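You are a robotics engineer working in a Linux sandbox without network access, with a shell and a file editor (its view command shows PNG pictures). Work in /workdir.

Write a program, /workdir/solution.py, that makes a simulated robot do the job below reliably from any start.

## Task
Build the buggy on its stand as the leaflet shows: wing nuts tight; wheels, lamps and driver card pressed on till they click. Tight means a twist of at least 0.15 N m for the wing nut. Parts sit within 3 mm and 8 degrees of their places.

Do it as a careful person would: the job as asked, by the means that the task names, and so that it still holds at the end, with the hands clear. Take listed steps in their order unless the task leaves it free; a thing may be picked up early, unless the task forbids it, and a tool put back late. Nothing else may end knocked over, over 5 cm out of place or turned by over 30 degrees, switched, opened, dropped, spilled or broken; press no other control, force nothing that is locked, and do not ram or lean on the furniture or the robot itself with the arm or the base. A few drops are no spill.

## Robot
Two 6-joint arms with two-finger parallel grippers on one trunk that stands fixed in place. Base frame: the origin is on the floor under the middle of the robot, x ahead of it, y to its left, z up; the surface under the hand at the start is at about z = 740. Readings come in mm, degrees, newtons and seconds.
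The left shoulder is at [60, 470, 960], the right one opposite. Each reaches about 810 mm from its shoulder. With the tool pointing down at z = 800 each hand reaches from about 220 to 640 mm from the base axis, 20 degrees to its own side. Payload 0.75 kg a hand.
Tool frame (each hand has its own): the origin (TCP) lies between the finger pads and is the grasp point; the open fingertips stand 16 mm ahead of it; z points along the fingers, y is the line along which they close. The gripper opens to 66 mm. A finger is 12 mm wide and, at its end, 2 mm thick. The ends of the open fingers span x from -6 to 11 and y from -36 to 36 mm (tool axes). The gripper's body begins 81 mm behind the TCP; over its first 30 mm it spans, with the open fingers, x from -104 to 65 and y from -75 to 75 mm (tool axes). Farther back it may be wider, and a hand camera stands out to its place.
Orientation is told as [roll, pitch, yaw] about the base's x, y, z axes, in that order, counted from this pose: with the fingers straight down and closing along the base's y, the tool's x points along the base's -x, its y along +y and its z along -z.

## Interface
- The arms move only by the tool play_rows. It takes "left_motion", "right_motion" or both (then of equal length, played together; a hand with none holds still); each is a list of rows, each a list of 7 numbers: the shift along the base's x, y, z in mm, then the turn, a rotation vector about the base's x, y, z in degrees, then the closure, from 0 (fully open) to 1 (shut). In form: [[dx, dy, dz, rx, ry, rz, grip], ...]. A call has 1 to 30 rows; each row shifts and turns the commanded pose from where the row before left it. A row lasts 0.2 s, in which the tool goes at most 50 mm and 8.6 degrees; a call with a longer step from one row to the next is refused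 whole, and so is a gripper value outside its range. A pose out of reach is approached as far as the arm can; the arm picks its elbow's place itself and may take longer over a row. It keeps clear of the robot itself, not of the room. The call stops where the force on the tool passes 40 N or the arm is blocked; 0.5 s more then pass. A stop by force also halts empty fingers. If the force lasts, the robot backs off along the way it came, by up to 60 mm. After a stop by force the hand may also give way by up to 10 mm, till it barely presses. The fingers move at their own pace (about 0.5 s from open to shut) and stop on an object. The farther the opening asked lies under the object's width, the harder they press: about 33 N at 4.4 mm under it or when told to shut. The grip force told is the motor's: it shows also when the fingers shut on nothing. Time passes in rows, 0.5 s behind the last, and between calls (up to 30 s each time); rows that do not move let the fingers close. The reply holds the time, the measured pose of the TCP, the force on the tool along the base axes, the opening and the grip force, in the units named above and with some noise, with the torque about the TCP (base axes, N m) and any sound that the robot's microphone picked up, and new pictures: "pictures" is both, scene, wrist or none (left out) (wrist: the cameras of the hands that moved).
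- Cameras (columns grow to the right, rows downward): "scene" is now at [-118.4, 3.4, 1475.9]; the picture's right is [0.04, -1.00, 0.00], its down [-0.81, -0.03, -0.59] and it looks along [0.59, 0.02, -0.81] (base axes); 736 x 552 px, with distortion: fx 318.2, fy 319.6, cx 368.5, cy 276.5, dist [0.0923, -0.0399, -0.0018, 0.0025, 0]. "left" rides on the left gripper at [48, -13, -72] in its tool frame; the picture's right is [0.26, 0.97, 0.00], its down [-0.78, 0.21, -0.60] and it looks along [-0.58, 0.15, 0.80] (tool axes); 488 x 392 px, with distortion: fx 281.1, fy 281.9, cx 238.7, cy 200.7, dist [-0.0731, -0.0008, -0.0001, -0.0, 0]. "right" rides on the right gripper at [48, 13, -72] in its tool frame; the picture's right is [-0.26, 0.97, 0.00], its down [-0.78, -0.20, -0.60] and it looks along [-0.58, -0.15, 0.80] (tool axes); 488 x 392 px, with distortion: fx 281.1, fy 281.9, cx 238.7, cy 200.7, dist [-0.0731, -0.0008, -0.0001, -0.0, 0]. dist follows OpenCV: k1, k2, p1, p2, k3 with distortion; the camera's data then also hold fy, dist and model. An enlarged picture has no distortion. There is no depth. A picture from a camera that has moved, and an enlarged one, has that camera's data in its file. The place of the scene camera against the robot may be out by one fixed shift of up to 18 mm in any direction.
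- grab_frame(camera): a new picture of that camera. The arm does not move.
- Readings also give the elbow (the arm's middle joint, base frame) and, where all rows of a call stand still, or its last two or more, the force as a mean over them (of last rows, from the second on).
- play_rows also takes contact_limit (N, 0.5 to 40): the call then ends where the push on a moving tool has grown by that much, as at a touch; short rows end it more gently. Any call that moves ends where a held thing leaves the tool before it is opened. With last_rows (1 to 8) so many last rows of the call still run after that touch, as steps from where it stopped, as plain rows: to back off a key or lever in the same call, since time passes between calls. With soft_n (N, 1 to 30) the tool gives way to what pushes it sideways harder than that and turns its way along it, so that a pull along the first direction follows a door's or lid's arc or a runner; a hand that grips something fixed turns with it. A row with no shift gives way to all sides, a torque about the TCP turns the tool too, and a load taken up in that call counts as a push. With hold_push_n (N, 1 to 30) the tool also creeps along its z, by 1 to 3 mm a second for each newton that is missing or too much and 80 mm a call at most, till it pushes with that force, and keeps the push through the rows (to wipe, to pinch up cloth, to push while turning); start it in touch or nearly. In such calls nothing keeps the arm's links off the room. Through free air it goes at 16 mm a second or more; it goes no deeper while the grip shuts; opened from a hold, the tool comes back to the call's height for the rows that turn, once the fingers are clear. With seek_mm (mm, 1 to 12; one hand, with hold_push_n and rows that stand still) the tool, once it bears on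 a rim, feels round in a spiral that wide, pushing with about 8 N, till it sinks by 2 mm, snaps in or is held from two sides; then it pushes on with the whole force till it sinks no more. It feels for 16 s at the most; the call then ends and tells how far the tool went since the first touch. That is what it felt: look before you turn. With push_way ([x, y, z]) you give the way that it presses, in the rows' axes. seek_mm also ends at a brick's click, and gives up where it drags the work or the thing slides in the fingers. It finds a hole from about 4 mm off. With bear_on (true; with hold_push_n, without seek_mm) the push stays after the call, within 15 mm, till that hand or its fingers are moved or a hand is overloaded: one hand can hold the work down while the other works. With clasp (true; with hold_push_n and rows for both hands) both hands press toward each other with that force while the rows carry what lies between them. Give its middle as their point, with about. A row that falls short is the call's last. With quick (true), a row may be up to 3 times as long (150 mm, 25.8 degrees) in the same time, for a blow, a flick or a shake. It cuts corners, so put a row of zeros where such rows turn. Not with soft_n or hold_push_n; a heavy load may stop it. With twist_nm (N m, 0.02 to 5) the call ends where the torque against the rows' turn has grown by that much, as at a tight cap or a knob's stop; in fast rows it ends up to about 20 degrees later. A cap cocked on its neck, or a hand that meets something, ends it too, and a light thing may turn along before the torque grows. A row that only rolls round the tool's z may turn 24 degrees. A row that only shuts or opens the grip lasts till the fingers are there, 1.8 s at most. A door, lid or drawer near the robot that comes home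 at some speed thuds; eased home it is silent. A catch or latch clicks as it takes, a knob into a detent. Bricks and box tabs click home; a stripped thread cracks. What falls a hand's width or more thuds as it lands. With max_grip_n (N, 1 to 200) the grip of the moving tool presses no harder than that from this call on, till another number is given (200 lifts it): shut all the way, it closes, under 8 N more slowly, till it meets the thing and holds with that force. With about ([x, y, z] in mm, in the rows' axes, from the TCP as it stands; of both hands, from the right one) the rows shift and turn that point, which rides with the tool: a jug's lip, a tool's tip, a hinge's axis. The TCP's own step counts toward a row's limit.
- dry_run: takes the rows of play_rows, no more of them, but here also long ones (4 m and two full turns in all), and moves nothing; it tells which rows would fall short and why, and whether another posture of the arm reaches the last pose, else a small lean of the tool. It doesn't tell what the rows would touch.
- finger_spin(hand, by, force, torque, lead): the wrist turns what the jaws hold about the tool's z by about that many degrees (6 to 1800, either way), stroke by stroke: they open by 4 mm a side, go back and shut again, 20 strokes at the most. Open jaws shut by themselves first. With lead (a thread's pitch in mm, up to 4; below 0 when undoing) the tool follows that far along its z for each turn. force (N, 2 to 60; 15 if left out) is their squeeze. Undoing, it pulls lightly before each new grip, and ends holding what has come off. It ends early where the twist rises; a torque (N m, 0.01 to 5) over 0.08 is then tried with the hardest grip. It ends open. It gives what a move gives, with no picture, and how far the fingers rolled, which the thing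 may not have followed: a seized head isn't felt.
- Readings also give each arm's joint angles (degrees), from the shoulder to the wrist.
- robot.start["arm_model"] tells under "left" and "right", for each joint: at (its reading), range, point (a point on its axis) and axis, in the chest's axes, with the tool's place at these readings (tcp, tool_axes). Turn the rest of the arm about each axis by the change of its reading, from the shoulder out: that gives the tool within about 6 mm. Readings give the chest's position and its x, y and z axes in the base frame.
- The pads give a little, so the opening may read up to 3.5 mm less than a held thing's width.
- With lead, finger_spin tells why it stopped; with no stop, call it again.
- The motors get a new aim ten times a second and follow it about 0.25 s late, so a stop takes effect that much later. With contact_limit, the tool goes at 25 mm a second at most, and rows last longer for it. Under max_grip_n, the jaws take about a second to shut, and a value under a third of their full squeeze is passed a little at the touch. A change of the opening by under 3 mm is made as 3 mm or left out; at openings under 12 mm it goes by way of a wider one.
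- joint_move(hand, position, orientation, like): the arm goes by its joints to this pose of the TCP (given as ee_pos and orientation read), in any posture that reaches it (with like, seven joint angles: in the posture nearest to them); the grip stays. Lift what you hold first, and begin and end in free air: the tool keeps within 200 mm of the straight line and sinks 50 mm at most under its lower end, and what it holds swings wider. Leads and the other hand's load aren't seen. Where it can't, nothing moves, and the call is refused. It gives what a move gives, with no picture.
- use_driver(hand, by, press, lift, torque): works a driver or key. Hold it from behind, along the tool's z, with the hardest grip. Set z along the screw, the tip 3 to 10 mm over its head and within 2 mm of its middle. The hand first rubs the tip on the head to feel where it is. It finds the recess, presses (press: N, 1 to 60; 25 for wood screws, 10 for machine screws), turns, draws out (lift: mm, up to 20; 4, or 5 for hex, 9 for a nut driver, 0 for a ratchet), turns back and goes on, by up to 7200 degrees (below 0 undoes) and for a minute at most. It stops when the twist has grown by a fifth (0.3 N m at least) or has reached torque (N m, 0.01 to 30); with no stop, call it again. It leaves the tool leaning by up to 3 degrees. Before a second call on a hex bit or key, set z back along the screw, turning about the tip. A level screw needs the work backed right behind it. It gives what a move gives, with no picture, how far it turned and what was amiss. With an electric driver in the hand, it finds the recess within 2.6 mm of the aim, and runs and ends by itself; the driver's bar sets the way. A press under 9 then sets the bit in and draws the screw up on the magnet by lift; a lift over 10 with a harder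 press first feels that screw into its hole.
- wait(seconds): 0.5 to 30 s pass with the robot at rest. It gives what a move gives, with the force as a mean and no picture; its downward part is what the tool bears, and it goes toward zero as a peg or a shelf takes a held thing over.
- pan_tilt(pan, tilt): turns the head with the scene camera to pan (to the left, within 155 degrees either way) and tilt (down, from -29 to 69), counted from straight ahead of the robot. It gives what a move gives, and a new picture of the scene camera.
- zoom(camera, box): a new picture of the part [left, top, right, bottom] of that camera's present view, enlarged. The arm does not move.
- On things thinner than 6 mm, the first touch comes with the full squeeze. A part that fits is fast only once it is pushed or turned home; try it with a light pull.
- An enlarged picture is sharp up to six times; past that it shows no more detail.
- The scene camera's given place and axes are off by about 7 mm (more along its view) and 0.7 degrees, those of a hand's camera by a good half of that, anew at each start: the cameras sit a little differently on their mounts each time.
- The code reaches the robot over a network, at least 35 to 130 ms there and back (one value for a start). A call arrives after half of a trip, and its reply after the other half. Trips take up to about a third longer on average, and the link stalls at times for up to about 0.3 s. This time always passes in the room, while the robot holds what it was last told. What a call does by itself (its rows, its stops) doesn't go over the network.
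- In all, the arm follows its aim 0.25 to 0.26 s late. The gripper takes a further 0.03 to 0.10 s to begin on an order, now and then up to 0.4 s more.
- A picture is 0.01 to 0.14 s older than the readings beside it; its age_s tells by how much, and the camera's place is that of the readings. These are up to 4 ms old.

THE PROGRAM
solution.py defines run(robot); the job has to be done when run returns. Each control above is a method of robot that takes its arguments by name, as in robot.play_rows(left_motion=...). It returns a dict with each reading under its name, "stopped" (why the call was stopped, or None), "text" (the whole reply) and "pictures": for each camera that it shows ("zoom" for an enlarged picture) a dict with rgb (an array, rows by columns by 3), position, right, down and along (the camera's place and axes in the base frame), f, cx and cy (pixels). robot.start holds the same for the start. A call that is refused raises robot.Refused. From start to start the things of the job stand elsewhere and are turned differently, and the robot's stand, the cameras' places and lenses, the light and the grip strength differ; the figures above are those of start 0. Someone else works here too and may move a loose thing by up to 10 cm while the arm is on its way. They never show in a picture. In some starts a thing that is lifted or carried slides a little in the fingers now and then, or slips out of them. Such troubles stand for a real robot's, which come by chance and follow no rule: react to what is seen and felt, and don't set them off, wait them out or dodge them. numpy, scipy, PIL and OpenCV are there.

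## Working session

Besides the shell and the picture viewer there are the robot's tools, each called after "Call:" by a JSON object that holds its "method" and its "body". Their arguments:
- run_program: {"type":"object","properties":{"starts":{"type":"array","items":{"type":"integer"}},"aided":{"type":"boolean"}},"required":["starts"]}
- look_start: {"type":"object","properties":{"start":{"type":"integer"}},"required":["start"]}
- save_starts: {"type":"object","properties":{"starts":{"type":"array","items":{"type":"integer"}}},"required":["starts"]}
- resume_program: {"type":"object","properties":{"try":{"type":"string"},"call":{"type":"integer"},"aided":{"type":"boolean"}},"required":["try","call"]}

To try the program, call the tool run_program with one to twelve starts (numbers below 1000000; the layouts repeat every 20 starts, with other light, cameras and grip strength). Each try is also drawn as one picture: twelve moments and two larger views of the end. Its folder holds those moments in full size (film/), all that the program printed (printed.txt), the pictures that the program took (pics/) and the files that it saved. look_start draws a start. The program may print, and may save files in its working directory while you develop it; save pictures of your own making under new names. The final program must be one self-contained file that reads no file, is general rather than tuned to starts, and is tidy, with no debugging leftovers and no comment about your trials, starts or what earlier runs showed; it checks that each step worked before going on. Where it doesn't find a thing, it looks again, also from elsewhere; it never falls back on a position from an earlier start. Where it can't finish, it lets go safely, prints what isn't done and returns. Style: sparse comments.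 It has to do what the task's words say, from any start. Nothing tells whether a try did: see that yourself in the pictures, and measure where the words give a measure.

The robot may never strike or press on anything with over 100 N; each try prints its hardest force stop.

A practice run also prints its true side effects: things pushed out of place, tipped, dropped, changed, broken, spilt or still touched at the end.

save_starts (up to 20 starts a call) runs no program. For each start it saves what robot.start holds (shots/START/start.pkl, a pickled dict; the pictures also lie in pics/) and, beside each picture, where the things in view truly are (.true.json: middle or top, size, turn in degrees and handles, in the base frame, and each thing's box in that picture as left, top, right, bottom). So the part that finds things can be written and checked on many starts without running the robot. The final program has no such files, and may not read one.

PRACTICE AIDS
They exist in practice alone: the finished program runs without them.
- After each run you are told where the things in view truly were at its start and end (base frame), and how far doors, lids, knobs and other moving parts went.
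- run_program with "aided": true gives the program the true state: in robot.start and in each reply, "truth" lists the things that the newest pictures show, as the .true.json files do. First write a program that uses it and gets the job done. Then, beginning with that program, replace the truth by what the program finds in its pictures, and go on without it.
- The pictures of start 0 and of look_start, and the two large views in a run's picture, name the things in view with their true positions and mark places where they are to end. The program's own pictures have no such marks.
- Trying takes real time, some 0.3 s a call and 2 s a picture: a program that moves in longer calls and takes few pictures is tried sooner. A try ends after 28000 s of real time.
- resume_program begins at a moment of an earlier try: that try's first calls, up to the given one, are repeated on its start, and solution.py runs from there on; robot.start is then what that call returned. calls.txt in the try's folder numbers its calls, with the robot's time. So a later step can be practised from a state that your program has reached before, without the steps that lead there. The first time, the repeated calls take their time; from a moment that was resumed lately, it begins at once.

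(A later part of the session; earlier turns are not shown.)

View /workdir/tmp/a.png

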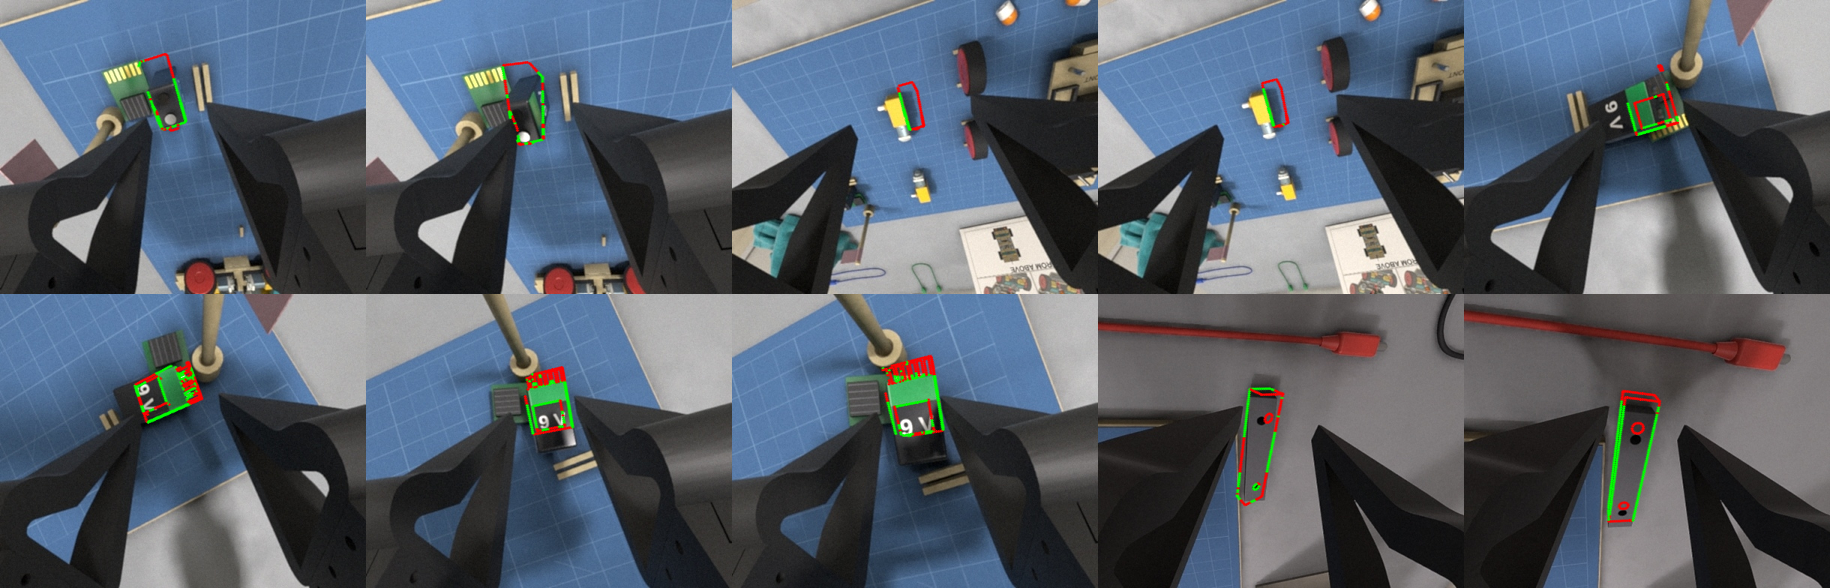

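```bash
cd /workdir; wc -l src/*; cat src/50_find.py
```

```text
    77 src/10_math.py
   121 src/20_solids.py
   205 src/30_vision.py
   191 src/40_models.py
   116 src/45_hand.py
   271 src/50_find.py
   235 src/60_plan.py
   383 src/70_arm.py
   165 src/75_cell.py
   188 src/80_skills.py
   261 src/81_fit.py
   138 src/82_screw.py
   102 src/83_board.py
   124 src/90_main.py
  2577 total
# ---------------------------------------------------------------- finding things

def tones(rgb):
    return np.log(np.asarray(rgb, np.float32) + np.float32(BLACK)) @ TONE.T.astype(np.float32)


def mosaic(pics):
    """One view from enlarged pictures that the same camera took without moving."""
    f = max(p['f'] for p in pics)
    spans = [(f / p['f'], vec(p['cx'], p['cy']), vec(*p['rgb'].shape[1::-1])) for p in pics]
    centre = np.max([c * k for k, c, _ in spans], 0)
    size = tuple(int(n) for n in centre + np.max([(wh - c) * k for k, c, wh in spans], 0))
    rgb, valid = np.zeros(size[::-1] + (3,), np.uint8), np.zeros(size[::-1], np.uint8)
    for p, (k, c, _) in zip(pics, spans):
        A = np.c_[np.eye(2) * k, centre - c * k]
        here = cv2.warpAffine(np.ones(p['rgb'].shape[:2], np.uint8), A, size, flags=cv2.INTER_NEAREST) > 0
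        rgb[here] = cv2.warpAffine(np.ascontiguousarray(p['rgb']), A, size, borderMode=cv2.BORDER_REPLICATE)[here]
        valid[here] = 1
    view = View(dict(pics[0], rgb=rgb, f=f, cx=centre[0], cy=centre[1]))
    view.valid = valid
    return view


def mat_pose(view):
    """The board's pose in the frame of the view, from the largest blue patch; None if there is no such patch."""
    tone = tones(view.smooth)
    blue = (tone[..., 1] < -0.2) & (np.abs(tone[..., 2]) < 0.25 * -tone[..., 1])
    blue = cv2.morphologyEx(blue.astype(np.uint8), cv2.MORPH_OPEN, np.ones((3, 3), np.uint8))
    outlines = cv2.findContours(blue, cv2.RETR_EXTERNAL, cv2.CHAIN_APPROX_SIMPLE)[0]
    if not outlines:
        return None
    P = view.on_level(max(outlines, key=cv2.contourArea)[:, 0].astype(float), MAT_HEIGHT)
    centre, size, yaw = cv2.minAreaRect(P[:, :2].astype(np.float32))
    if np.abs(np.sort(size) / (2 * MAT) - 1).max() > 0.15:
        return None
    return pose((*centre, MAT_HEIGHT), rot(Z * ((yaw + (90 if size[0] > size[1] else 0) + 90) % 180 - 90)))


def heights(things, xy, sign=1):
    """The level of the things' top (or, with sign -1, underside) at these places."""
    eye = vec(*xy.mean(0), sign * 1e6)
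    rays = np.c_[xy, np.zeros(len(xy))] - eye
    rays /= np.linalg.norm(rays, axis=1)[:, None]
    return eye[2] + rays[:, 2] * cast(things, eye, rays)[0]


def lying(kind, rest, at, yaw):
    return pose(at, about_z(yaw)) @ kind.rests[rest]


def settle(kind, T, things):
    """The pose in which a part let go near T comes to lie on the things, and whether it lies on one level."""
    centre = apply(T, kind.shape.solids[0].centre)
    rest = max(kind.rests, key=lambda R: R[2, :3] @ T[2, :3])
    up = T[:3, :3] @ rest[2, :3]
    T = motion(np.r_[0, 0, 0, unit(np.cross(up, Z)) * angle(up, Z)], centre) @ T
    T = shifted(T, -Z * apply(T, kind.shape.points)[:, 2].min())
    if kind is MAST and T[2, 2] > 0.9:
        return T, True
    t = np.arange(-kind.shape.radius, kind.shape.radius, 1.5)
    xy = np.stack(np.meshgrid(t, t), -1).reshape(-1, 2) + apply(T, kind.shape.centre)[:2]
    under = heights([(kind.shape, T)], xy, -1)
    inner = cv2.erode((under < 1e3).reshape(len(t), -1).astype(np.uint8), np.ones((3, 3), np.uint8)).ravel() > 0
    xy, inner, under = xy[under < 1e3], inner[under < 1e3], under[under < 1e3]
    floor = np.maximum(heights([t for t in things if t[0] not in (MAST.shape, *FINGERS.values())], xy), TABLE_Z)
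    rise, arms, low = floor - under, xy - centre[:2], floor[inner & (under < 1.5)]
    # What its very rim overlaps is taken to stand beside it.
    if len(low) and np.ptp(low) < 0.5 and rise[inner].max() < low.max() + 0.1:
        return shifted(T, Z * low.max()), True
    best = linprog([1, 0, 0], -np.c_[np.ones(len(xy)), arms], -rise, bounds=[(None, None), (-0.3, 0.3), (-0.3, 0.3)]).x
    return motion(np.r_[0, 0, best[0], best[2] / RAD, -best[1] / RAD, 0], centre * (1, 1, 0)) @ T, False


def leeway(kind, level, shift, turn):
    """How a part at rest may differ from its pose."""
    tip = 2.0 if kind in (NUT, CARD, MAST) else 0.15
    return spread((shift, shift, 0.1), (tip, tip, turn)) if level else spread((shift, shift, 1.0), (2.5, 2.5, turn))


class Part:
    """A part of the kit, and how sure it is that it lies at T."""
    SURE = 0.62

    def __init__(self, kind, T, sure):
        self.kind, self.T, self.sure, self.seat = kind, T, sure, None

    @property
    def centre(self):
        return apply(self.T, self.kind.shape.centre)


class Finder:
    """Tells parts in a view by their colours, against the things that are already known."""

    def __init__(self, view, known, near, radius):
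        self.view, self.known, self.maps = view, list(known), {}
        scale = view.f / norm(view.T[:3, 3] - near)
        self.step = step = max(1, int(scale / 0.62))
        self.scale = scale / step
        self.tone = tones(view.smooth[::step, ::step])
        self.uv = np.stack(np.meshgrid(np.arange(0, view.w, step), np.arange(0, view.h, step)), -1).astype(float)
        size = self.tone.shape[:2]
        self.rays = view.rays(self.uv.reshape(-1, 2))
        self.depth, colour, who = cast(self.known, view.T[:3, 3], self.rays)
        colour[who < 0] = TABLE
        expect = tones(colour).reshape(*size, 3)
        seen = (view.valid[::step, ::step] > 0) & (who >= 0).reshape(size)
        self.floor = view.on_level(self.uv.reshape(-1, 2), 0).reshape(*size, 3)
        self.field = (self.rays[:, 2] < -0.2).reshape(size) & (np.linalg.norm(self.floor[..., :2] - near[:2], axis=-1) < radius)
        flats = [seen & (np.abs(colour - c).sum(1) < 1).reshape(size) for c in (BLUE, TABLE)]
        off, rim = self.tone - expect, (np.abs(self.floor[..., :2]) < MAT + 45).all(-1)
        casts = [np.median(off[m & rim], 0) for m in flats if (m & rim).sum() > 200] or [np.zeros(3)]
        self.tone -= casts[-1]
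        expect[flats[0]] += casts[0] - casts[-1]
        off = self.tone - expect
        plain = ((flats[0] | flats[1]) & (np.abs(off) < (0.4, 0.1, 0.07)).all(-1)).astype(np.float32)
        self.tone[..., 0] -= cv2.blur(off[..., 0] * plain, (61, 61)) / (cv2.blur(plain, (61, 61)) + 0.02)
        self.usual = np.zeros(size, np.float32)
        for shift in ((0, 0), (1, 0), (-1, 0), (0, 1), (0, -1)):
            off = self.tone - np.roll(expect, shift, (0, 1))
            shade = np.clip(-off[..., 0], 0, None)
            width = np.where(flats[0] | flats[1], 1.0, 2.0)
            misfit = (off[..., 1] ** 2 / (0.07 + 0.1 * shade) ** 2 + off[..., 2] ** 2 / 0.05 ** 2) / width ** 2
            light = 12 / width ** 2 * np.exp(-0.5 * (off[..., 0] / 0.07 / width) ** 2) + 0.4 * np.exp(-(shade / 0.8) ** 2) * (shade > 0)
            self.usual = np.maximum(self.usual, light * np.exp(-0.5 * misfit))
        self.usual[~seen] = 1.0

    def likeness(self, colour):
        """For each pixel, the chance that it shows this colour and not what is known to be there."""
        key = tuple(colour)
        if key not in self.maps:
            want = tones(colour * 0.85)
            width = vec(0.38, 0.1, 0.06) + vec(0, 0.2, 0.14) * norm(want[1:])
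            self.maps[key] = np.exp((self.tone - want) ** 2 @ (-0.5 / width ** 2).astype(np.float32))
        return self.maps[key] / (self.maps[key] + self.usual + 0.04)

    def stencil(self, kind, T):
        """Points on the seen side of a part, with their colours, and points just outside its outline."""
        eye, centre, r = self.view.T[:3, 3], apply(T, kind.shape.centre), kind.shape.radius + 5
        ahead = unit(centre - eye)
        u = unit(np.cross(ahead, self.view.T[:3, 0]))
        gap = max(1.2, r / 22)
        t = np.arange(-r, r, gap)
        plane = (centre + t[:, None, None] * u + t[:, None] * np.cross(ahead, u)).reshape(-1, 3)
        rays = (plane - eye) / np.linalg.norm(plane - eye, axis=1)[:, None]
        dist, colour, who = cast([(kind.shape, T)], eye, rays, shade=0)
        away = cv2.distanceTransform((who < 0).reshape(len(t), -1).astype(np.uint8), cv2.DIST_L2, 3).ravel() * gap
        inner, outer = np.nonzero((who == 0) & (colour.max(1) > 30))[0], np.nonzero((away > 2) & (away < 2.3 + 1.3 * gap))[0]
        inner, outer = [i[np.linspace(0, len(i) - 1, min(n, len(i))).astype(int)] for i, n in ((inner, 80), (outer, 50))]
        return eye + rays[inner] * dist[inner, None], colour[inner], plane[outer]

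    def layers(self, kind):
        colours = np.unique([s.colour for s in kind.shape.solids if s.colour.max() > 30], axis=0)
        stack = np.array([self.likeness(c) for c in colours])
        blend = np.minimum(1, stack.sum(0))
        return colours, np.concatenate([0.88 * stack + 0.12 * blend, [1 - blend]])

    def match(self, layers, inner, colour, outer):
        """How well stencils, given as points in the world, lie on the picture: 1 at best."""
        colours, stack = layers
        which = np.r_[np.abs(colour[:, None] - colours).sum(2).argmin(1), np.full(outer.shape[-2], len(colours))]
        uv = np.rint(self.view.project(np.concatenate([inner, outer], -2))[0] / self.step).astype(int)
        value = stack[which, np.clip(uv[..., 1], 0, stack.shape[1] - 1), np.clip(uv[..., 0], 0, stack.shape[2] - 1)]
        members = which[:, None] == np.arange(len(stack))
        counts = members.sum(0)
        means = value @ members / np.maximum(counts, 1)
        return np.exp(np.log(0.05 + means[..., :-1]) @ counts[:-1] / max(len(colour), 1)) * (0.25 + 0.75 * means[..., -1] ** 2)

    def spots(self, kind, layers, count):
        """Pixels where the body of such a part may be."""
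        x, y = apply(inv(dict(self.known)[TABLE_TOP]), self.floor).transpose(2, 0, 1)[:2]
        reach = (x > -MAT[0] - 55) & (x < MAT[0] + np.where(abs(y) > 270, 130, 35)) & (abs(y) < MAT[1] + 200)
        reach = self.field & (reach | (np.abs(self.floor[..., :2]) < MAT + 20).all(-1))
        r = int(kind.shape.radius * self.scale)
        colours, stack = layers
        share = (self.stencil(kind, kind.rests[-1])[1][:, None] == colours).all(2).mean(0)
        tint = np.exp(sum(w * np.log(cv2.blur(layer, (r | 1,) * 2) + 0.01) for w, layer in zip(share, stack)))
        tint = cv2.GaussianBlur((tint * cv2.blur(stack[-1], (4 * r | 1,) * 2) ** 3).astype(np.float32), (0, 0), r / 4) * reach
        size = np.sort(kind.shape.his[0] - kind.shape.los[0])[1] * self.scale
        body, found = cv2.blur(1 - stack[-1], (int(0.6 * size) | 1,) * 2), []
        body[(self.uv / self.step % max(1, round(size / 7))).any(-1)] = 0
        for _ in range(count + 7):
            away = np.linalg.norm(self.uv - self.uv.reshape(-1, 2)[tint.argmax()], axis=-1) / self.step
            here = (away < r + 2) & (body > 0.3) & reach
            found.append(self.uv[here][np.argsort(-body[here])[:150]])
            tint[away < r + 2] = 0
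        return np.concatenate(found)

    def guesses(self, kind, layers, uv):
        """The likeliest poses for a part of this kind, best first."""
        found, eye = [], self.view.T[:3, 3]
        for rest, R in enumerate(kind.rests):
            height = apply(R, kind.shape.solids[0].centre)[2]
            floor = np.maximum(heights(self.known[:1], self.view.on_level(uv, height)[:, :2]), TABLE_Z).clip(max=0)
            at = self.view.on_level(uv, height + floor) - Z * height
            if kind is MAST and R[2, 2] > 0.9:
                at = MAST_HOLDER[None]
            bearing = np.arctan2(at[:, 1] - eye[1], at[:, 0] - eye[0])
            middle = np.argsort(bearing)[len(at) // 2]
            spins = Rotation.from_rotvec(np.outer(bearing[middle] - bearing, Z)).as_matrix()
            upright = [S for S in kind.twins if R[2, :3] @ S[:3, :3] @ R[2, :3] > 0.99]
            for yaw in np.arange(0, 360 / len(upright), 15 if kind.shape.radius < 40 else 7.5):
                inner, colour, outer = self.stencil(kind, lying(kind, rest, at[middle], yaw))
                value = self.match(layers, (inner - at[middle]) @ spins + at[:, None], colour,
                                   (outer - at[middle]) @ spins + at[:, None])
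                if kind in (BAR, BUMPER) and rest == 2:
                    # Only the board's edge can prop a plank up.
                    value *= abs((np.abs(at[:, :2]) - MAT).max(1) - 6) < 8
                for _ in range(5):
                    i = value.argmax()
                    found.append((value[i], rest, at[i], yaw + (bearing[i] - bearing[middle]) / RAD))
                    value[np.linalg.norm(at - at[i], axis=1) < 14] = 0
        found.sort(key=lambda g: -g[0])
        return [(v, lying(kind, rest, at, yaw)) for v, rest, at, yaw in found if v > max(0.15, 0.4 * found[0][0])]

    def judge(self, kind, layers, T):
        """How sure it is that a part lies near T, and the pose that fits best."""
        eye = self.view.T[:3, 3]
        steps = np.linspace(-1, 1, 17)
        for size in (0.3, 0.3, 0.12):
            S, level = settle(kind, T, self.known)
            old, new = apply(T, kind.shape.centre), apply(S, kind.shape.centre)
            centre = old + (old - eye) * (new[2] - old[2]) / (old[2] - eye[2])
            T = shifted(S, centre - new)
            inner, colour, outer = self.stencil(kind, T)
            best, reach = np.zeros(3), size * (kind.shape.radius + 5)
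            for way in [vec(*a[:2] * reach, 0) for a in T[:3, :3].T if abs(a[2]) < 0.8] + [Z * 10]:
                moves = best + np.outer(steps, way)
                spins = Rotation.from_rotvec(np.outer(-moves[:, 2] * RAD, Z)).as_matrix()
                at = centre + moves[:, None] * (1, 1, 0)
                value = self.match(layers, (inner - centre) @ spins + at, colour, (outer - centre) @ spins + at)
                best = moves[(value - 0.01 * steps ** 2).argmax()]
            T = motion(vec(*best[:2], 0, 0, 0, best[2]), centre) @ T
        T, level = settle(kind, T, self.known)
        fit = track([self.view], [(kind.shape, T)], self.known, apply(T, kind.shape.centre), leeway(kind, level, 1.5, 5), 120)
        T = fit.M @ T
        return math.sqrt(self.match(layers, *self.stencil(kind, T)) * (0.2 + 0.8 * fit.quality)), T

    def take(self, kind, T):
        """Counts a found part among the known things."""
        self.known.append((kind.shape, T))
        covered = cast([(kind.shape, T)], self.view.T[:3, 3], self.rays)[2].reshape(self.usual.shape) == 0
        self.usual[cv2.dilate(covered.astype(np.uint8), np.ones((3, 3), np.uint8)) > 0] = 8

    def find(self, kind, count, but=(), least=0.45):
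        """Up to `count` parts of this kind, the surest first, but none at the points given."""
        layers = self.layers(kind)
        uv = self.spots(kind, layers, count + len(but))
        guesses = self.guesses(kind, layers, uv) if len(uv) else []
        judged, apart = [], max(14.0, 0.7 * kind.shape.radius)
        taken = list(but) + [apply(T, shape.centre) for shape, T in self.known if shape is kind.shape]
        while guesses and len(judged) < count + 3:
            spot = apply(guesses[0][1], kind.shape.centre)
            here = [norm(apply(T, kind.shape.centre) - spot) < apart for _, T in guesses]
            rivals = []
            for (value, T), same in zip(guesses, here):
                if same and value > 0.65 * guesses[0][0] and len(rivals) < 6 and all(kind.turn(T, U) > 20 for U in rivals):
                    rivals.append(T)
            judged.append(max((self.judge(kind, layers, T) for T in rivals), key=lambda j: j[0]))
            guesses = [g for g, same in zip(guesses, here) if not same]
        found = []
        self.last = getattr(self, 'last', [])  #dev
        for sure, T in sorted(judged, key=lambda j: -j[0]):
            centre = apply(T, kind.shape.centre)
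            if len(found) < count and sure > least and all(norm(centre - p) > 0.8 * apart for p in taken):
                self.take(kind, T)
                found.append(Part(kind, T, sure))
                taken.append(centre)
                self.last.append((kind.name, sure))  #dev
            elif sure > 0.42: self.last.append(('_', sure))  #dev
        return found
```

```bash
cd /workdir; cat src/80_skills.py
```

```text
# ---------------------------------------------------------------- taking and leaving parts

def follow_part(cell, arm, view, part, shift, turn, search=0):
    """Refines the pose of a part that lies free, and looks for it as far round as `search`. Returns whether it is seen."""
    kind, around = part.kind, cell.things(part) + arm.body()
    finder = Finder(view, around, part.centre, search)
    layers = finder.layers(kind)

    def refine(T, shift, turn, handicap):
        prior = leeway(kind, settle(kind, T, around)[1], shift, turn)
        fit = track([view], [(kind.shape, T)], around, apply(T, kind.shape.centre), prior, 300)
        score = fit.quality + 0.6 * min(0.5, finder.match(layers, *finder.stencil(kind, fit.M @ T)))
        dev.note('part', kind.name, between(part.T, fit.M @ T), fit.quality, fit.points, handicap, score)  #dev
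        return (score - handicap) * (fit.points > 20 and score > 0.7), fit.M @ T

    fits = [refine(part.T, shift, turn, 0)]
    if search and fits[0][0] < 1.05:
        fits.append(refine(finder.judge(kind, layers, part.T)[1], 1, 3, 0.03))
        for found in finder.find(kind, 1):
            near = norm(found.centre - part.centre) < 25 and kind.turn(part.T, found.T) < 100
            fits.append(refine(found.T, 1, 3, 0.03 if near else 0.1))
    score, T = max(fits, key=lambda f: f[0])
    dev.snap(view, [(kind.shape, T)], around, 'part')  #dev
    if score:
        part.T, part.sure = T, 1
    return bool(score)


def inspect(cell, arms, part):
    """Looks for a part from a little way off. Returns whether it is there."""
    (T, _), arm = min(((cell.vantage(arm, part.centre, 220), arm) for arm in arms), key=lambda v: v[0][1])
    if T is not None:
        arm.travel(T)
        if follow_part(cell, arm, arm.look(), part, 3, 8, 150):
            return True
    cell.ghosts.append((part.kind, part.centre))
    return False


def regain(cell, arm, part):
    """Finds a part that should lie before the hand."""
    if not follow_part(cell, arm, arm.look(), part, 3, 8, 120) and not inspect(cell, [arm], part):
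        raise Trouble(f'the {part.kind.name} is not where it was')


def follow_load(cell, arm, view, doubt=0.7):
    """Refines the pose of the part in the hand, which may have slid since it was taken. Returns whether it is seen there."""
    kind, tool, fits = arm.part.kind, arm.tool, []
    tip = apply(tool, TIP)
    sight = unit(tip - view.T[:3, 3])
    for size, handicap in ((doubt, 0), (4, 0.07)):
        prior = spread((size, 0.3, size), vec(1, 3, 0.6) * size, tool[:3, :3])
        # A part's size in the picture tells its distance poorly.
        prior[:3] -= 0.5 * np.outer(sight, sight) @ prior[:3]
        fit = track([view], [(kind.shape, tool @ inv(arm.taken))], cell.things() + arm.body()[:2], tip, prior, 300)
        grasp = arm.taken @ inv(tool) @ inv(fit.M) @ tool
        slid = norm(between(inv(arm.taken), inv(grasp), TIP) * (1, 1, 1, 0.3, 0.3, 0.3))
        dev.note('load', between(inv(arm.taken), inv(grasp), TIP), fit.quality, fit.points, slid)  #dev
        if fit.quality > (0.55 if handicap else 0.33) and fit.points > 20:
            fits.append((fit.quality - handicap, grasp, grasp if handicap else arm.taken))
            if fit.quality > 0.7 and slid < 2 * size:
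                break
    if fits:
        arm.grasp, arm.taken = max(fits, key=lambda f: f[0])[1:]
    return bool(fits)


def follow_chassis(cell, arm, view):
    """The chassis has a little play on its stand. Returns its pose as this view shows it."""
    fitted = [p for p in cell.parts if p.seat]
    movers = [(CHASSIS, cell.chassis)] + [(p.kind.shape, p.T) for p in fitted if p.kind in (MOTOR, BAR)]
    around = [(shape, T) for shape, T in cell.things() if not any(T is U for _, U in movers)] + arm.body()
    fit = track([view], movers, around, ON_STAND[:3, 3], spread((0.5, 0.5, 0.25), (0.15, 0.15, 0.7)), 600)
    dev.note('chassis', between(ON_STAND, fit.M @ cell.chassis), fit.quality, fit.points)  #dev
    if fit.quality < 0.3:
        return cell.chassis
    seen = fit.M @ cell.chassis
    play = vec(0.6, 0.6, 0, 0, 0, 1.8)
    kept = motion(np.clip(between(ON_STAND, seen), -play, play), ON_STAND[:3, 3]) @ ON_STAND
    for part in fitted:
        part.T = kept @ inv(cell.chassis) @ part.T
    cell.chassis = kept
    return seen


def goals_of(cell, seat):
    goal = shifted(cell.chassis @ seat.T, -seat.way * seat.drop)
    return [goal @ pose(R=R) for R in turns(Z, 15, 180 if seat.kind is NUT else 1)]


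def make_plan(cell, part, seat, arm=None, near=None):
    """The first leg of a part's way to its seat or, with no seat, to a free spot on the mat."""
    def shun(arm, T, node):
        cost = sum(6 for a, U in cell.failures if a is arm and norm(between(T, U) * (1, 1, 1, 0.3, 0.3, 0.3)) < 8)
        return cost + (0 if near is None or node else min(1.5, norm(between(near, T)) / 15))

    arms, things = [arm, cell.other(arm)] if arm else cell.arms, cell.obstacles(part)
    ends = (goals_of(cell, seat), seat.way, seat.travel - seat.drop) if seat else (free_spots(part.kind, things, part.centre),)
    for spare in (1.0, HELD):
        leg = Planner(part.kind, arms, things, arm and (arm.grasp, arm.width), shun, spare).plan(part.T, *ends)
        if leg:
            return leg
    return None


def pick(cell, part, seat, leg):
    """Takes a part in the way that suits its seat. Returns the leg that it has begun."""
    for _ in range(5):
        if leg is None:
            break
        arm, take, grasp = leg.arm, leg.take, inv(part.T) @ leg.take.T
        dev.note('leg', part.kind.name, arm.name, leg.cost, leg.last, 'lean', angle(take.T[:3, 2], -Z), 'open', take.opening, take.back)  #dev
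        arm.closure = 1 - take.opening / WIDE
        over = shifted(take.T, take.back * 28 + Z * 8)
        if norm(between(arm.tool, over)) > 12:
            arm.travel(over)
        regain(cell, arm, part)
        there, T = norm(between(arm.tool, over)) < 40, part.T @ grasp
        if norm(between(take.T, T)) < 8 and not there:
            # The part is there, but hidden from a hand that comes this way.
            cell.failures.append((arm, take.T))
        elif norm(between(take.T, T)) < 8:
            for spare in (1.0, HELD):
                leg.take = stance(arm, T, leg.width, [(part.kind.shape, part.T)], cell.obstacles(part), spare=spare)
                if leg.take and leg.take.cost < take.cost + 1.5:
                    pinch(cell, arm, part, leg)
                    return leg
        leg = make_plan(cell, part, seat, near=take.T)
        if leg and leg.arm is arm and norm(between(take.T, leg.take.T)) < 14 and there:
            pinch(cell, arm, part, leg)
            return leg
    raise Trouble(f'there is no way to take the {part.kind.name}')


def pinch(cell, arm, part, leg):
    take, grasp = leg.take, inv(part.T) @ leg.take.T
    arm.closure = 1 - take.opening / WIDE
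    arm.glide(shifted(take.T, take.back * 22), shifted(take.T, take.back * 9))
    if not follow_part(cell, arm, arm.look(), part, 1.2, 3):
        cell.failures.append((arm, take.T))
        raise Trouble(f'the {part.kind.name} is not where it was')
    T = part.T @ grasp
    arm.glide(shifted(T, take.back * 1.5), pace=4)
    placed = arm.settle(T, take.back) < 3.5
    dev.note('pinch off', between(T, arm.tool))  #dev
    off = apply(inv(T), apply(arm.tool, TIP)) - TIP
    if placed:
        arm.grip(0)
    dev.note('width', arm.opening, leg.width)  #dev
    if not leg.width - 4.5 < arm.opening < leg.width + 2.5:
        arm.grip(take.opening)
        arm.glide(shifted(arm.tool, take.back * 30))
        cell.failures.append((arm, take.T))
        raise Trouble(f'the {part.kind.name} was not caught')
    arm.part, arm.width, part.sure = part, leg.width, 0
    arm.grasp = arm.taken = grasp @ pose(off * (1, 0, 1)) @ inv(leg.skew)
    lifted, things = shifted(arm.tool, Z * (18 if part.kind is MAST else 8)), cell.obstacles()
    up = max((Z, take.back), key=lambda way: min(hand_room(shifted(lifted, way * d), leg.width, things, 1, 2) for d in (7, 14, 22)))
    arm.glide(lifted, shifted(lifted, up * 22), pace=8)
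    view = arm.look()
    follow_load(cell, arm, view, 1.3)
    arm.taken = arm.grasp
    dev.snap(view, arm.body()[2:], cell.things() + arm.body()[:2], 'held')  #dev


def let_go(arm, stance):
    arm.part = None
    arm.grip(stance.opening)
    arm.glide(shifted(arm.tool, stance.back * 8), shifted(arm.tool, stance.back * 30), pace=8)


def set_down(cell, arm, to, stance):
    part = arm.part
    arm.travel(shifted(to, Z * 22) @ arm.grasp)
    follow_load(cell, arm, arm.look())
    arm.glide(shifted(to, Z * 6) @ arm.grasp, shifted(to, Z * -0.5) @ arm.grasp, pace=5)
    part.T = settle(part.kind, arm.load, cell.things(part))[0]
    let_go(arm, stance)
    regain(cell, arm, part)


def put_aside(cell, arm):
    """Lays the part in the hand on a free spot, or else back where it was taken."""
    part, things = arm.part, cell.obstacles(arm.part)
    leg = Planner(part.kind, [arm], things, (arm.grasp, arm.width)).plan(part.T, free_spots(part.kind, things, part.centre))
    if leg:
        return set_down(cell, arm, leg.to, leg.leave)
    return set_down(cell, arm, part.T, Stance(None, min(arm.width + 10, WIDE), Z, 0))
```

```bash
cd /workdir; cat src/81_fit.py src/90_main.py; cat t78.py
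```

```text
# ---------------------------------------------------------------- fitting parts

# A part that seems to stand out of its seat by less than this is home.
HOME = 2.8


class Thumb:
    """A free hand's fingertips, to push along `way` on the handiest of some points."""
    POSTURES = np.array([about_z(yaw) @ about_y(-lean) @ DOWN @ about_z(roll) for lean in (0, 12, 25, 38, 50, 62)
                         for yaw in range(0, 360 if lean else 1, 15) for roll in range(0, 360, 30)])

    def __init__(self, cell, arms, points, way, opening=0.0, clear=4.0):
        self.way, self.opening, R = way, opening, self.POSTURES
        corners = vec(*[(x, s * (opening / 2 + 1.5), 0) for x in (-5, 5) for s in BOTH])
        past = (way @ R @ corners.T).max(1)
        T, found = np.tile(np.eye(4), (len(R), 1, 1)), []
        for rank, point in enumerate(points):
            T[:, :3, :3], T[:, :3, 3] = R, point - R @ TIP - np.outer(past, way)
            for arm in arms:
                cost = strain(arm, T) + 1.5 * (1 - R[:, :, 2] @ way) + 0.3 * past + 0.1 * rank
                found += [(cost[i], arm, T[i].copy()) for i in np.argsort(cost)[:3000 // len(points)] if np.isfinite(cost[i])]
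        best, things = (np.inf,), cell.obstacles()
        for cost, arm, T in sorted(found, key=lambda f: f[0]):
            if cost > best[0]:
                break
            other, before = cell.other(arm), shifted(T, -way * clear)
            short = clear - hand_room(before, opening, things, 1, clear)
            busy = other.part or other.braced is not None
            if short < 3 and not (busy and hand_room(before, opening, other.body() + [(PALM, other.tool)], 0, 30) < 30):
                best = min(best, (cost + 0.35 * short ** 1.5, arm, T), key=lambda b: b[0])
        if len(best) == 1:
            raise Trouble('no fingertip gets to where it has to press')
        self.arm, self.T = best[1:]
        dev.note('thumb', self.arm.name, best[0], apply(self.T, TIP), 'lean', angle(self.T[:3, 2], -Z))  #dev

    def come(self):
        arm, way, T = self.arm, self.way, self.T
        arm.closure = 1 - self.opening / WIDE
        arm.travel(shifted(T, Z * 16 - way * 14))
        arm.look()
        arm.glide(shifted(T, -way * 14), shifted(T, -way * 7), pace=6)
        arm.look()
        arm.glide(shifted(T, -way * 3), pace=4)
        arm.settle(shifted(T, -way * 2), -way)
        arm.creep(way * 3.5)
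        dev.note('thumb off', between(T, arm.tool, apply(T, TIP)))  #dev

    def push(self, force):
        return self.arm.push(force, apply(self.T, TIP))

    def leave(self):
        self.arm.relax()
        self.arm.glide(shifted(self.T, -self.way * 12), shifted(self.T, Z * 18 - self.way * 16), pace=8)


def press(cell, arm, way, at, room, most):
    """Pushes ever harder till something clicks or the hand has gone on by `room`."""
    clicks, start, helper, aim = cell.clicks, apply(arm.tool, TIP), None, way
    arm.push(way * 3, at)
    if abs(way[2]) < 0.5:
        # The board lies loose, so the other hand has to hold it against a level push.
        other, aim = cell.other(arm), way - Z / 8
        edge = TABLE_TOP.lo[0] + cell.table[0, 3]
        spots = [vec(max(at[0] + x, edge), y * other.side, 0) for x in (0, -25, 25, -50, -75) for y in (215, 180, 250, 290)]
        helper = Thumb(cell, [other], spots, -Z, clear=9)
        helper.come()
    for force in range(6, most + 1, 3):
        stopped = helper and helper.push(-Z * 22 - way * min(force - 6, 16) / 2)
        stopped = stopped or cell.clicks > clicks or arm.push(aim * force, at)
        dev.note('push', force, 'gone', apply(arm.tool, TIP) - start, 'F', arm.force, *([helper.arm.force, apply(helper.arm.tool, TIP) - apply(helper.T, TIP)] if helper else []))  #dev
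        if stopped or cell.clicks > clicks or (apply(arm.tool, TIP) - start) @ way > room:
            break
    arm.relax()
    if helper:
        helper.leave()


def nearest_goal(kind, goal, T):
    """The pose nearest to T in which a part is at its goal."""
    best = max(goal @ kind.twins, key=lambda U: np.trace(U[:3, :3].T @ T[:3, :3]))
    if kind.axis is not None or kind is NUT:
        axis = best[:3, :3] @ (Z if kind is NUT else kind.axis)
        best = motion(np.r_[0, 0, 0, axis * (between(best, T)[3:] @ axis)], best[:3, 3]) @ best
    return best


class Fitting:
    """Brings the part in an arm's hand into its seat. Heights count from where it enters, against the seat's way."""

    def __init__(self, cell, arm, seat, leg):
        self.cell, self.arm, self.seat, self.way = cell, arm, seat, seat.way
        self.goal, self.leave, self.planned = shifted(leg.to, seat.way * seat.drop), leg.leave, arm.grasp
        self.end, self.unseen, self.lost, self.entered, self.turn = seat.drop - seat.travel, 0, 0, False, 0.0
        inward = self.goal[:3, :3].T @ self.way
        self.keys = seat.kind.keys + inward * (seat.kind.shape.points @ inward).max()

    @property
    def target(self):
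        return motion(np.r_[0, 0, 0, self.way * self.turn], apply(self.goal, self.keys.mean(0))) @ self.goal

    def at(self, height, aside=0.0):
        return shifted(self.target, aside - self.way * (self.seat.travel + height)) @ self.arm.grasp

    @property
    def offsets(self):
        return apply(self.arm.load, self.keys) - apply(self.target, self.keys) + self.way * self.seat.travel

    @property
    def height(self):
        return float(-self.offsets.mean(0) @ self.way)

    def state(self, tag):  #dev
        off = self.offsets  #dev
        dev.note('  ', tag, 'aside', (off - np.outer(off @ self.way, self.way)).mean(0), 'h', -off @ self.way, 'turn', between(self.goal, self.arm.load)[3:], 'F', self.arm.force)  #dev

    def measure(self):
        cell, arm, kind = self.cell, self.arm, self.seat.kind
        view = arm.look()
        self.unseen = 0 if follow_load(cell, arm, view) else self.unseen + 1
        self.lost = 0 if view.sure else self.lost + 1
        chassis = follow_chassis(cell, arm, view)
        self.goal = nearest_goal(kind, chassis @ self.seat.T, arm.load)
        dev.snap(view, arm.body()[2:] + [(CHASSIS, chassis)], [t for t in cell.things() if t[0] is not CHASSIS] + arm.body()[:2], 'ins')  #dev
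        self.state('seen')  #dev

    def check_grasp(self):
        """A part that has slid in the fingers may no longer reach its seat."""
        arm = self.arm
        if self.unseen > 2 or self.lost > 1:
            self.cell.failures.append((arm, self.at(self.end)))
            raise Trouble(f'the {self.seat.name} is not seen at its seat')
        if norm(between(self.planned, arm.grasp, apply(arm.grasp, TIP)) * (1, 1, 1, 0.3, 0.3, 0.3)) > 3:
            T, self.planned = self.at(self.end), arm.grasp
            leave = stance(arm, T, arm.width, arm.body(T)[2:], self.cell.obstacles(), self.way, 3 - self.end, HELD)
            if leave is None:
                raise Trouble(f'the {self.seat.name} has slid in the fingers')
            self.leave = leave

    def come(self):
        self.arm.travel(shifted(self.at(8), Z * 14))
        self.measure()

    def enter(self):
        """Tries lightly, again and again, till the part has gone in."""
        arm, way, depth = self.arm, self.way, self.seat.ledge + 1.2
        for attempt in range(20):
            self.check_grasp()
            slant = arm.slant(self.goal[:3, 3], way, BOTH[attempt // 6 % 2])
            aside = np.cross(way, self.cell.rng.normal(size=3)) * min(0.9, 0.07 * attempt)
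            if len(self.keys) > 1:
                self.turn = self.cell.rng.normal() * min(1.1, 0.11 * attempt) / norm(self.keys[1] - self.keys[0]) / RAD
            lift = [shifted(arm.tool, -way * 5)] if self.height < 3 else []
            arm.glide(*lift, self.at(0, aside - slant * 8), self.at(0, aside - slant * 4.5), pace=5)
            self.state('glide')  #dev
            if attempt % 3 == 0:
                self.measure()
            for _ in range(3):
                if self.height > 2.2:
                    arm.creep(arm.onward(aside - slant * max(1.4, self.height - 4) - self.offsets.mean(0), slant))
                    self.state('creep')  #dev
            step = arm.onward(aside - self.offsets.mean(0), slant)
            miss = self.offsets + step - aside
            if self.height > -depth and np.linalg.norm(np.cross(miss, way), axis=1).max() > self.seat.room + 0.6:
                continue
            arm.creep(step + way * (depth + 2))
            self.state('stroke')  #dev
            if self.height < -depth:
                self.measure()
                if self.height < -depth and not self.lost and self.lower():
                    dev.note('ENTERED', self.seat.name, attempt)  #dev
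                    self.entered = True
                    return
        self.cell.failures.append((arm, self.at(self.end)))
        raise Trouble(f'the {self.seat.name} does not go in')

    def lower(self):
        """Slides the part on as far as it goes freely. If it jams, draws it out again."""
        for beyond, short in ((1.5, 1.5), (3, 2), (4, 2.5)):
            self.arm.glide(self.at(self.end - beyond), pace=4)
            self.measure()
            if self.height < self.end + (4 if self.seat.click else short):
                return True
            if self.height > -1.6:
                break
        self.draw_back(3)
        return False

    def draw_back(self, height):
        self.arm.glide(shifted(self.arm.tool, -self.way * max(height - self.height, 1)), pace=4)


def insert(cell, arm, seat, leg):
    part, fitting, clicks = arm.part, Fitting(cell, arm, seat, leg), cell.clicks
    fitting.come()
    try:
        fitting.enter()
        dev.checkpoint(cell, 'entered', fitting=fitting, arm=arm)  #dev
        if seat.click and cell.clicks == clicks:
            press(cell, arm, seat.way, arm.load[:3, 3], fitting.height - fitting.end + 4.5, 27)
    except Trouble as trouble:
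        # A part that has gone in, or has left the fingers here, is looked for in its seat.
        dev.note('trouble in insert', trouble)  #dev
        arm.relax()
        if arm.part and not fitting.entered:
            fitting.draw_back(8)
            raise
    part.T = nearest_goal(seat.kind, cell.chassis @ seat.T, arm.load)
    part.seat, seat.part, seat.fast = seat, part, seat.click and cell.clicks > clicks
    let_go(arm, fitting.leave)


def standing_out(cell, arm, seat):
    """Looks at a part in its seat. Returns how well it is seen, and by how much it stands out."""
    part, way, view, found = seat.part, seat.way, arm.look(), []
    goal = nearest_goal(seat.kind, follow_chassis(cell, arm, view) @ seat.T, part.T)
    for height in np.arange(0, seat.travel + 3, 4):
        T = shifted(goal, -way * height)
        fit = track([view], [(seat.kind.shape, T)], cell.things(part) + arm.body(), T[:3, 3], spread(0.8 + abs(way), 1.5), 300)
        off = apply(fit.M @ T, seat.kind.outline) - apply(goal, seat.kind.outline)
        out = float((-off @ way).mean() + (-off @ way).max()) / 2
        dev.note('PLACED', seat.name, between(goal, fit.M @ T), 'out', out, fit.quality, fit.points)  #dev
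        if fit.quality > 0.38 and fit.points > 20 and norm(np.cross(off.mean(0), way)) < 2.5 and out > -3.5:
            found.append((fit.quality - 0.06 * (height > 0), out))
            if fit.quality > 0.6:
                break
    dev.snap(view, [(seat.kind.shape, shifted(goal, -way * max(found, default=(0, 0))[1]))], cell.things(part) + arm.body(), 'placed')  #dev
    return max(found, default=(0, 0))


def examine(cell, arm, seat):
    """By how much a part stands out of its seat, seen from where the hand is and if need be from elsewhere."""
    part, home = seat.part, seat.travel if seat.kind is NUT else HOME
    seen = [standing_out(cell, arm, seat)]
    for arm in (arm, cell.other(arm)):
        if not any(quality > 0.48 and out < home for quality, out in seen):
            T = cell.vantage(arm, part.centre, 170)[0]
            if T is not None:
                arm.travel(T)
                seen.append(standing_out(cell, arm, seat))
    quality, out = max(seen, key=lambda s: s[0] - 0.1 * (s[1] > home))
    if not quality or out > max(home, seat.travel - 2):
        part.T, part.seat, seat.part, seat.fast = shifted(part.T, -seat.way * out), None, None, False
        raise Trouble(f'the {seat.name} is not in its seat')
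    return out


def press_home(cell, seat, out):
    """Presses on a part that stands out of its seat or has not clicked. Returns the arm that did."""
    kind, way, part, clicks = seat.kind, seat.way, seat.part, cell.clicks
    goal, part.T = part.T, shifted(part.T, -way * max(out, 0))
    centre = apply(part.T, kind.keys.mean(0))
    spot = centre + way * (((apply(part.T, kind.shape.points) - centre) @ way).min() if kind is not MAST else 0)
    try:
        thumb = Thumb(cell, cell.arms, [spot + Z * -0.7 * (kind is LAMP)], way, 5.0 * (kind is LAMP))
        thumb.come()
    finally:
        part.T = goal
    press(cell, thumb.arm, way, spot, out + 8, 30 if seat.click else 9)
    thumb.leave()
    seat.fast = seat.fast or seat.click and cell.clicks > clicks
    return thumb.arm
# ---------------------------------------------------------------- the job

def make_room(cell, part, take=None):
    """Lays a loose part aside that is next to this one, or that crowds the fingers at `take`. Returns whether it did."""
    others = [p for p in cell.parts if not p.seat and p is not part and norm(p.centre - part.centre) < 70]
    if take:
        others = [p for p in others if p.kind is not MAST and hand_room(take.T, take.opening, [(p.kind.shape, p.T)]) < 2]
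    for other in sorted(others, key=lambda p: (p.kind is MAST, norm(p.centre - part.centre))):
        leg = make_plan(cell, other, None)
        if leg and (not take or leg.take.cost < take.cost):
            put_aside(cell, pick(cell, other, None, leg).arm)
            return True
    return False


def choose(cell, seat):
    """The part to fetch for a seat, and the first leg of its way."""
    if not cell.loose(seat.kind):
        cell.sweep()
    goal = (cell.chassis @ seat.T)[:3, 3]
    for effort in range(3):
        for part in sorted(cell.loose(seat.kind), key=lambda p: norm(p.centre - goal)):
            if effort == 1 and not inspect(cell, cell.arms, part):
                raise Trouble(f'the {part.kind.name} is not where it was')
            if effort == 2 or sum(norm(apply(T, TIP) - part.centre) < 40 for _, T in cell.failures) > 1:
                make_room(cell, part)
            leg = make_plan(cell, part, seat)
            if leg and make_room(cell, part, leg.take):
                leg = make_plan(cell, part, seat)
            if leg:
                return part, leg
    raise Trouble(f'no {seat.kind.name} is to be had')


def mount(cell, seat):
    """Brings a part into a seat. Returns the arm that did."""
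    part, leg = choose(cell, seat)
    for _ in range(5):
        begun = pick(cell, part, seat, leg)
        arm, leg = begun.arm, make_plan(cell, part, seat, begun.arm)
        if leg and leg.last:
            insert(cell, arm, seat, leg)
            return arm
        if begun.last or not leg:
            cell.failures.append((arm, begun.leave.T))
        if leg:
            set_down(cell, arm, leg.to, leg.leave)
        else:
            put_aside(cell, arm)
        leg = make_plan(cell, part, seat)
    raise Trouble(f'the {part.kind.name} cannot be held as its seat demands')


def fasten(cell, arm, seat):
    """Sees that the part in a seat is all the way home, and clicked or tight."""
    for _ in range(3):
        out = examine(cell, arm, seat)
        if seat.kind is NUT:
            seat.part.T = shifted(nearest_goal(NUT, cell.chassis @ seat.T, seat.part.T), Z * out)
            return Spanner(cell, seat).tighten()
        if seat.fast if seat.click else out < HOME:
            return
        arm = press_home(cell, seat, out)
    raise Trouble(f'the {seat.name} does not go home')


def clear_hands(cell):
    for arm in cell.arms:
        arm.rise()
    for arm in cell.arms:
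        if arm.part:
            put_aside(cell, arm)


def persist(cell, step, tries):
    """Does a step; after any trouble clears the hands, looks at the board anew and tries again."""
    for attempt in range(tries):
        try:
            if attempt:
                clear_hands(cell)
                cell.survey()
            step()
            return True
        except (Trouble, ValueError) as trouble:
            print('trouble:', trouble)
            dev.note('TROUBLE', trouble)  #dev
    return False


def begin(cell):
    if not cell.parts:
        cell.survey()
    for arm in cell.arms[::-1]:
        cell.orient(arm)
    cell.sweep()
    dev.checkpoint(cell, 'start')  #dev
    if any(map(cell.lacking, KINDS)):
        raise Trouble('not all parts are found')


def fill(cell, seat):
    arm = cell.arms[0] if seat.part else mount(cell, seat)
    dev.checkpoint(cell, 'in ' + seat.name)  #dev
    fasten(cell, arm, seat)


def withdraw(cell):
    clear_hands(cell)
    put_back(cell)
    for arm in cell.arms:
        arm.park()


def run(robot):
    if dev.run(robot, globals()): return  #dev
    cell = Cell(robot)
    todo = list(cell.seats)
    persist(cell, lambda: begin(cell), 3)
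    if cell.bearings:
        persist(cell, lambda: draw_near(cell), 5)
        while todo and persist(cell, lambda: fill(cell, todo[0]), 8):
            todo.pop(0)
        persist(cell, lambda: withdraw(cell), 3)
    print('not done: ' + ', '.join(seat.name for seat in todo) if todo else 'the buggy is built')
from lib import *
import time
class C:
    def things(s,but=None): return s.o
class A:
    def body(s): return []
ims=[]
for a in sys.argv[1:]:
    a,*sh=a.split(':')
    v,m,o=loadsnap(glob.glob('/workdir/runs/'+a+'*')[0])
    kind=[k for k in KINDS if k.shape is m[0][0]][0]; T=m[0][1]
    if sh: T=settle(kind,shifted(T,vec(*map(float,sh),0)),o)[0]
    c=C(); c.o=o; p=Part(kind,T,1); t=time.time(); print(a)
    ok=follow_part(c,A(),v,p,3,8,120); print('  ->',ok,p.centre,'%.1fs'%(time.time()-t)); ims.append(overlay(v,[(kind.shape,p.T)],o,.75))
montage(ims,5,'/workdir/tmp/a.png')
```

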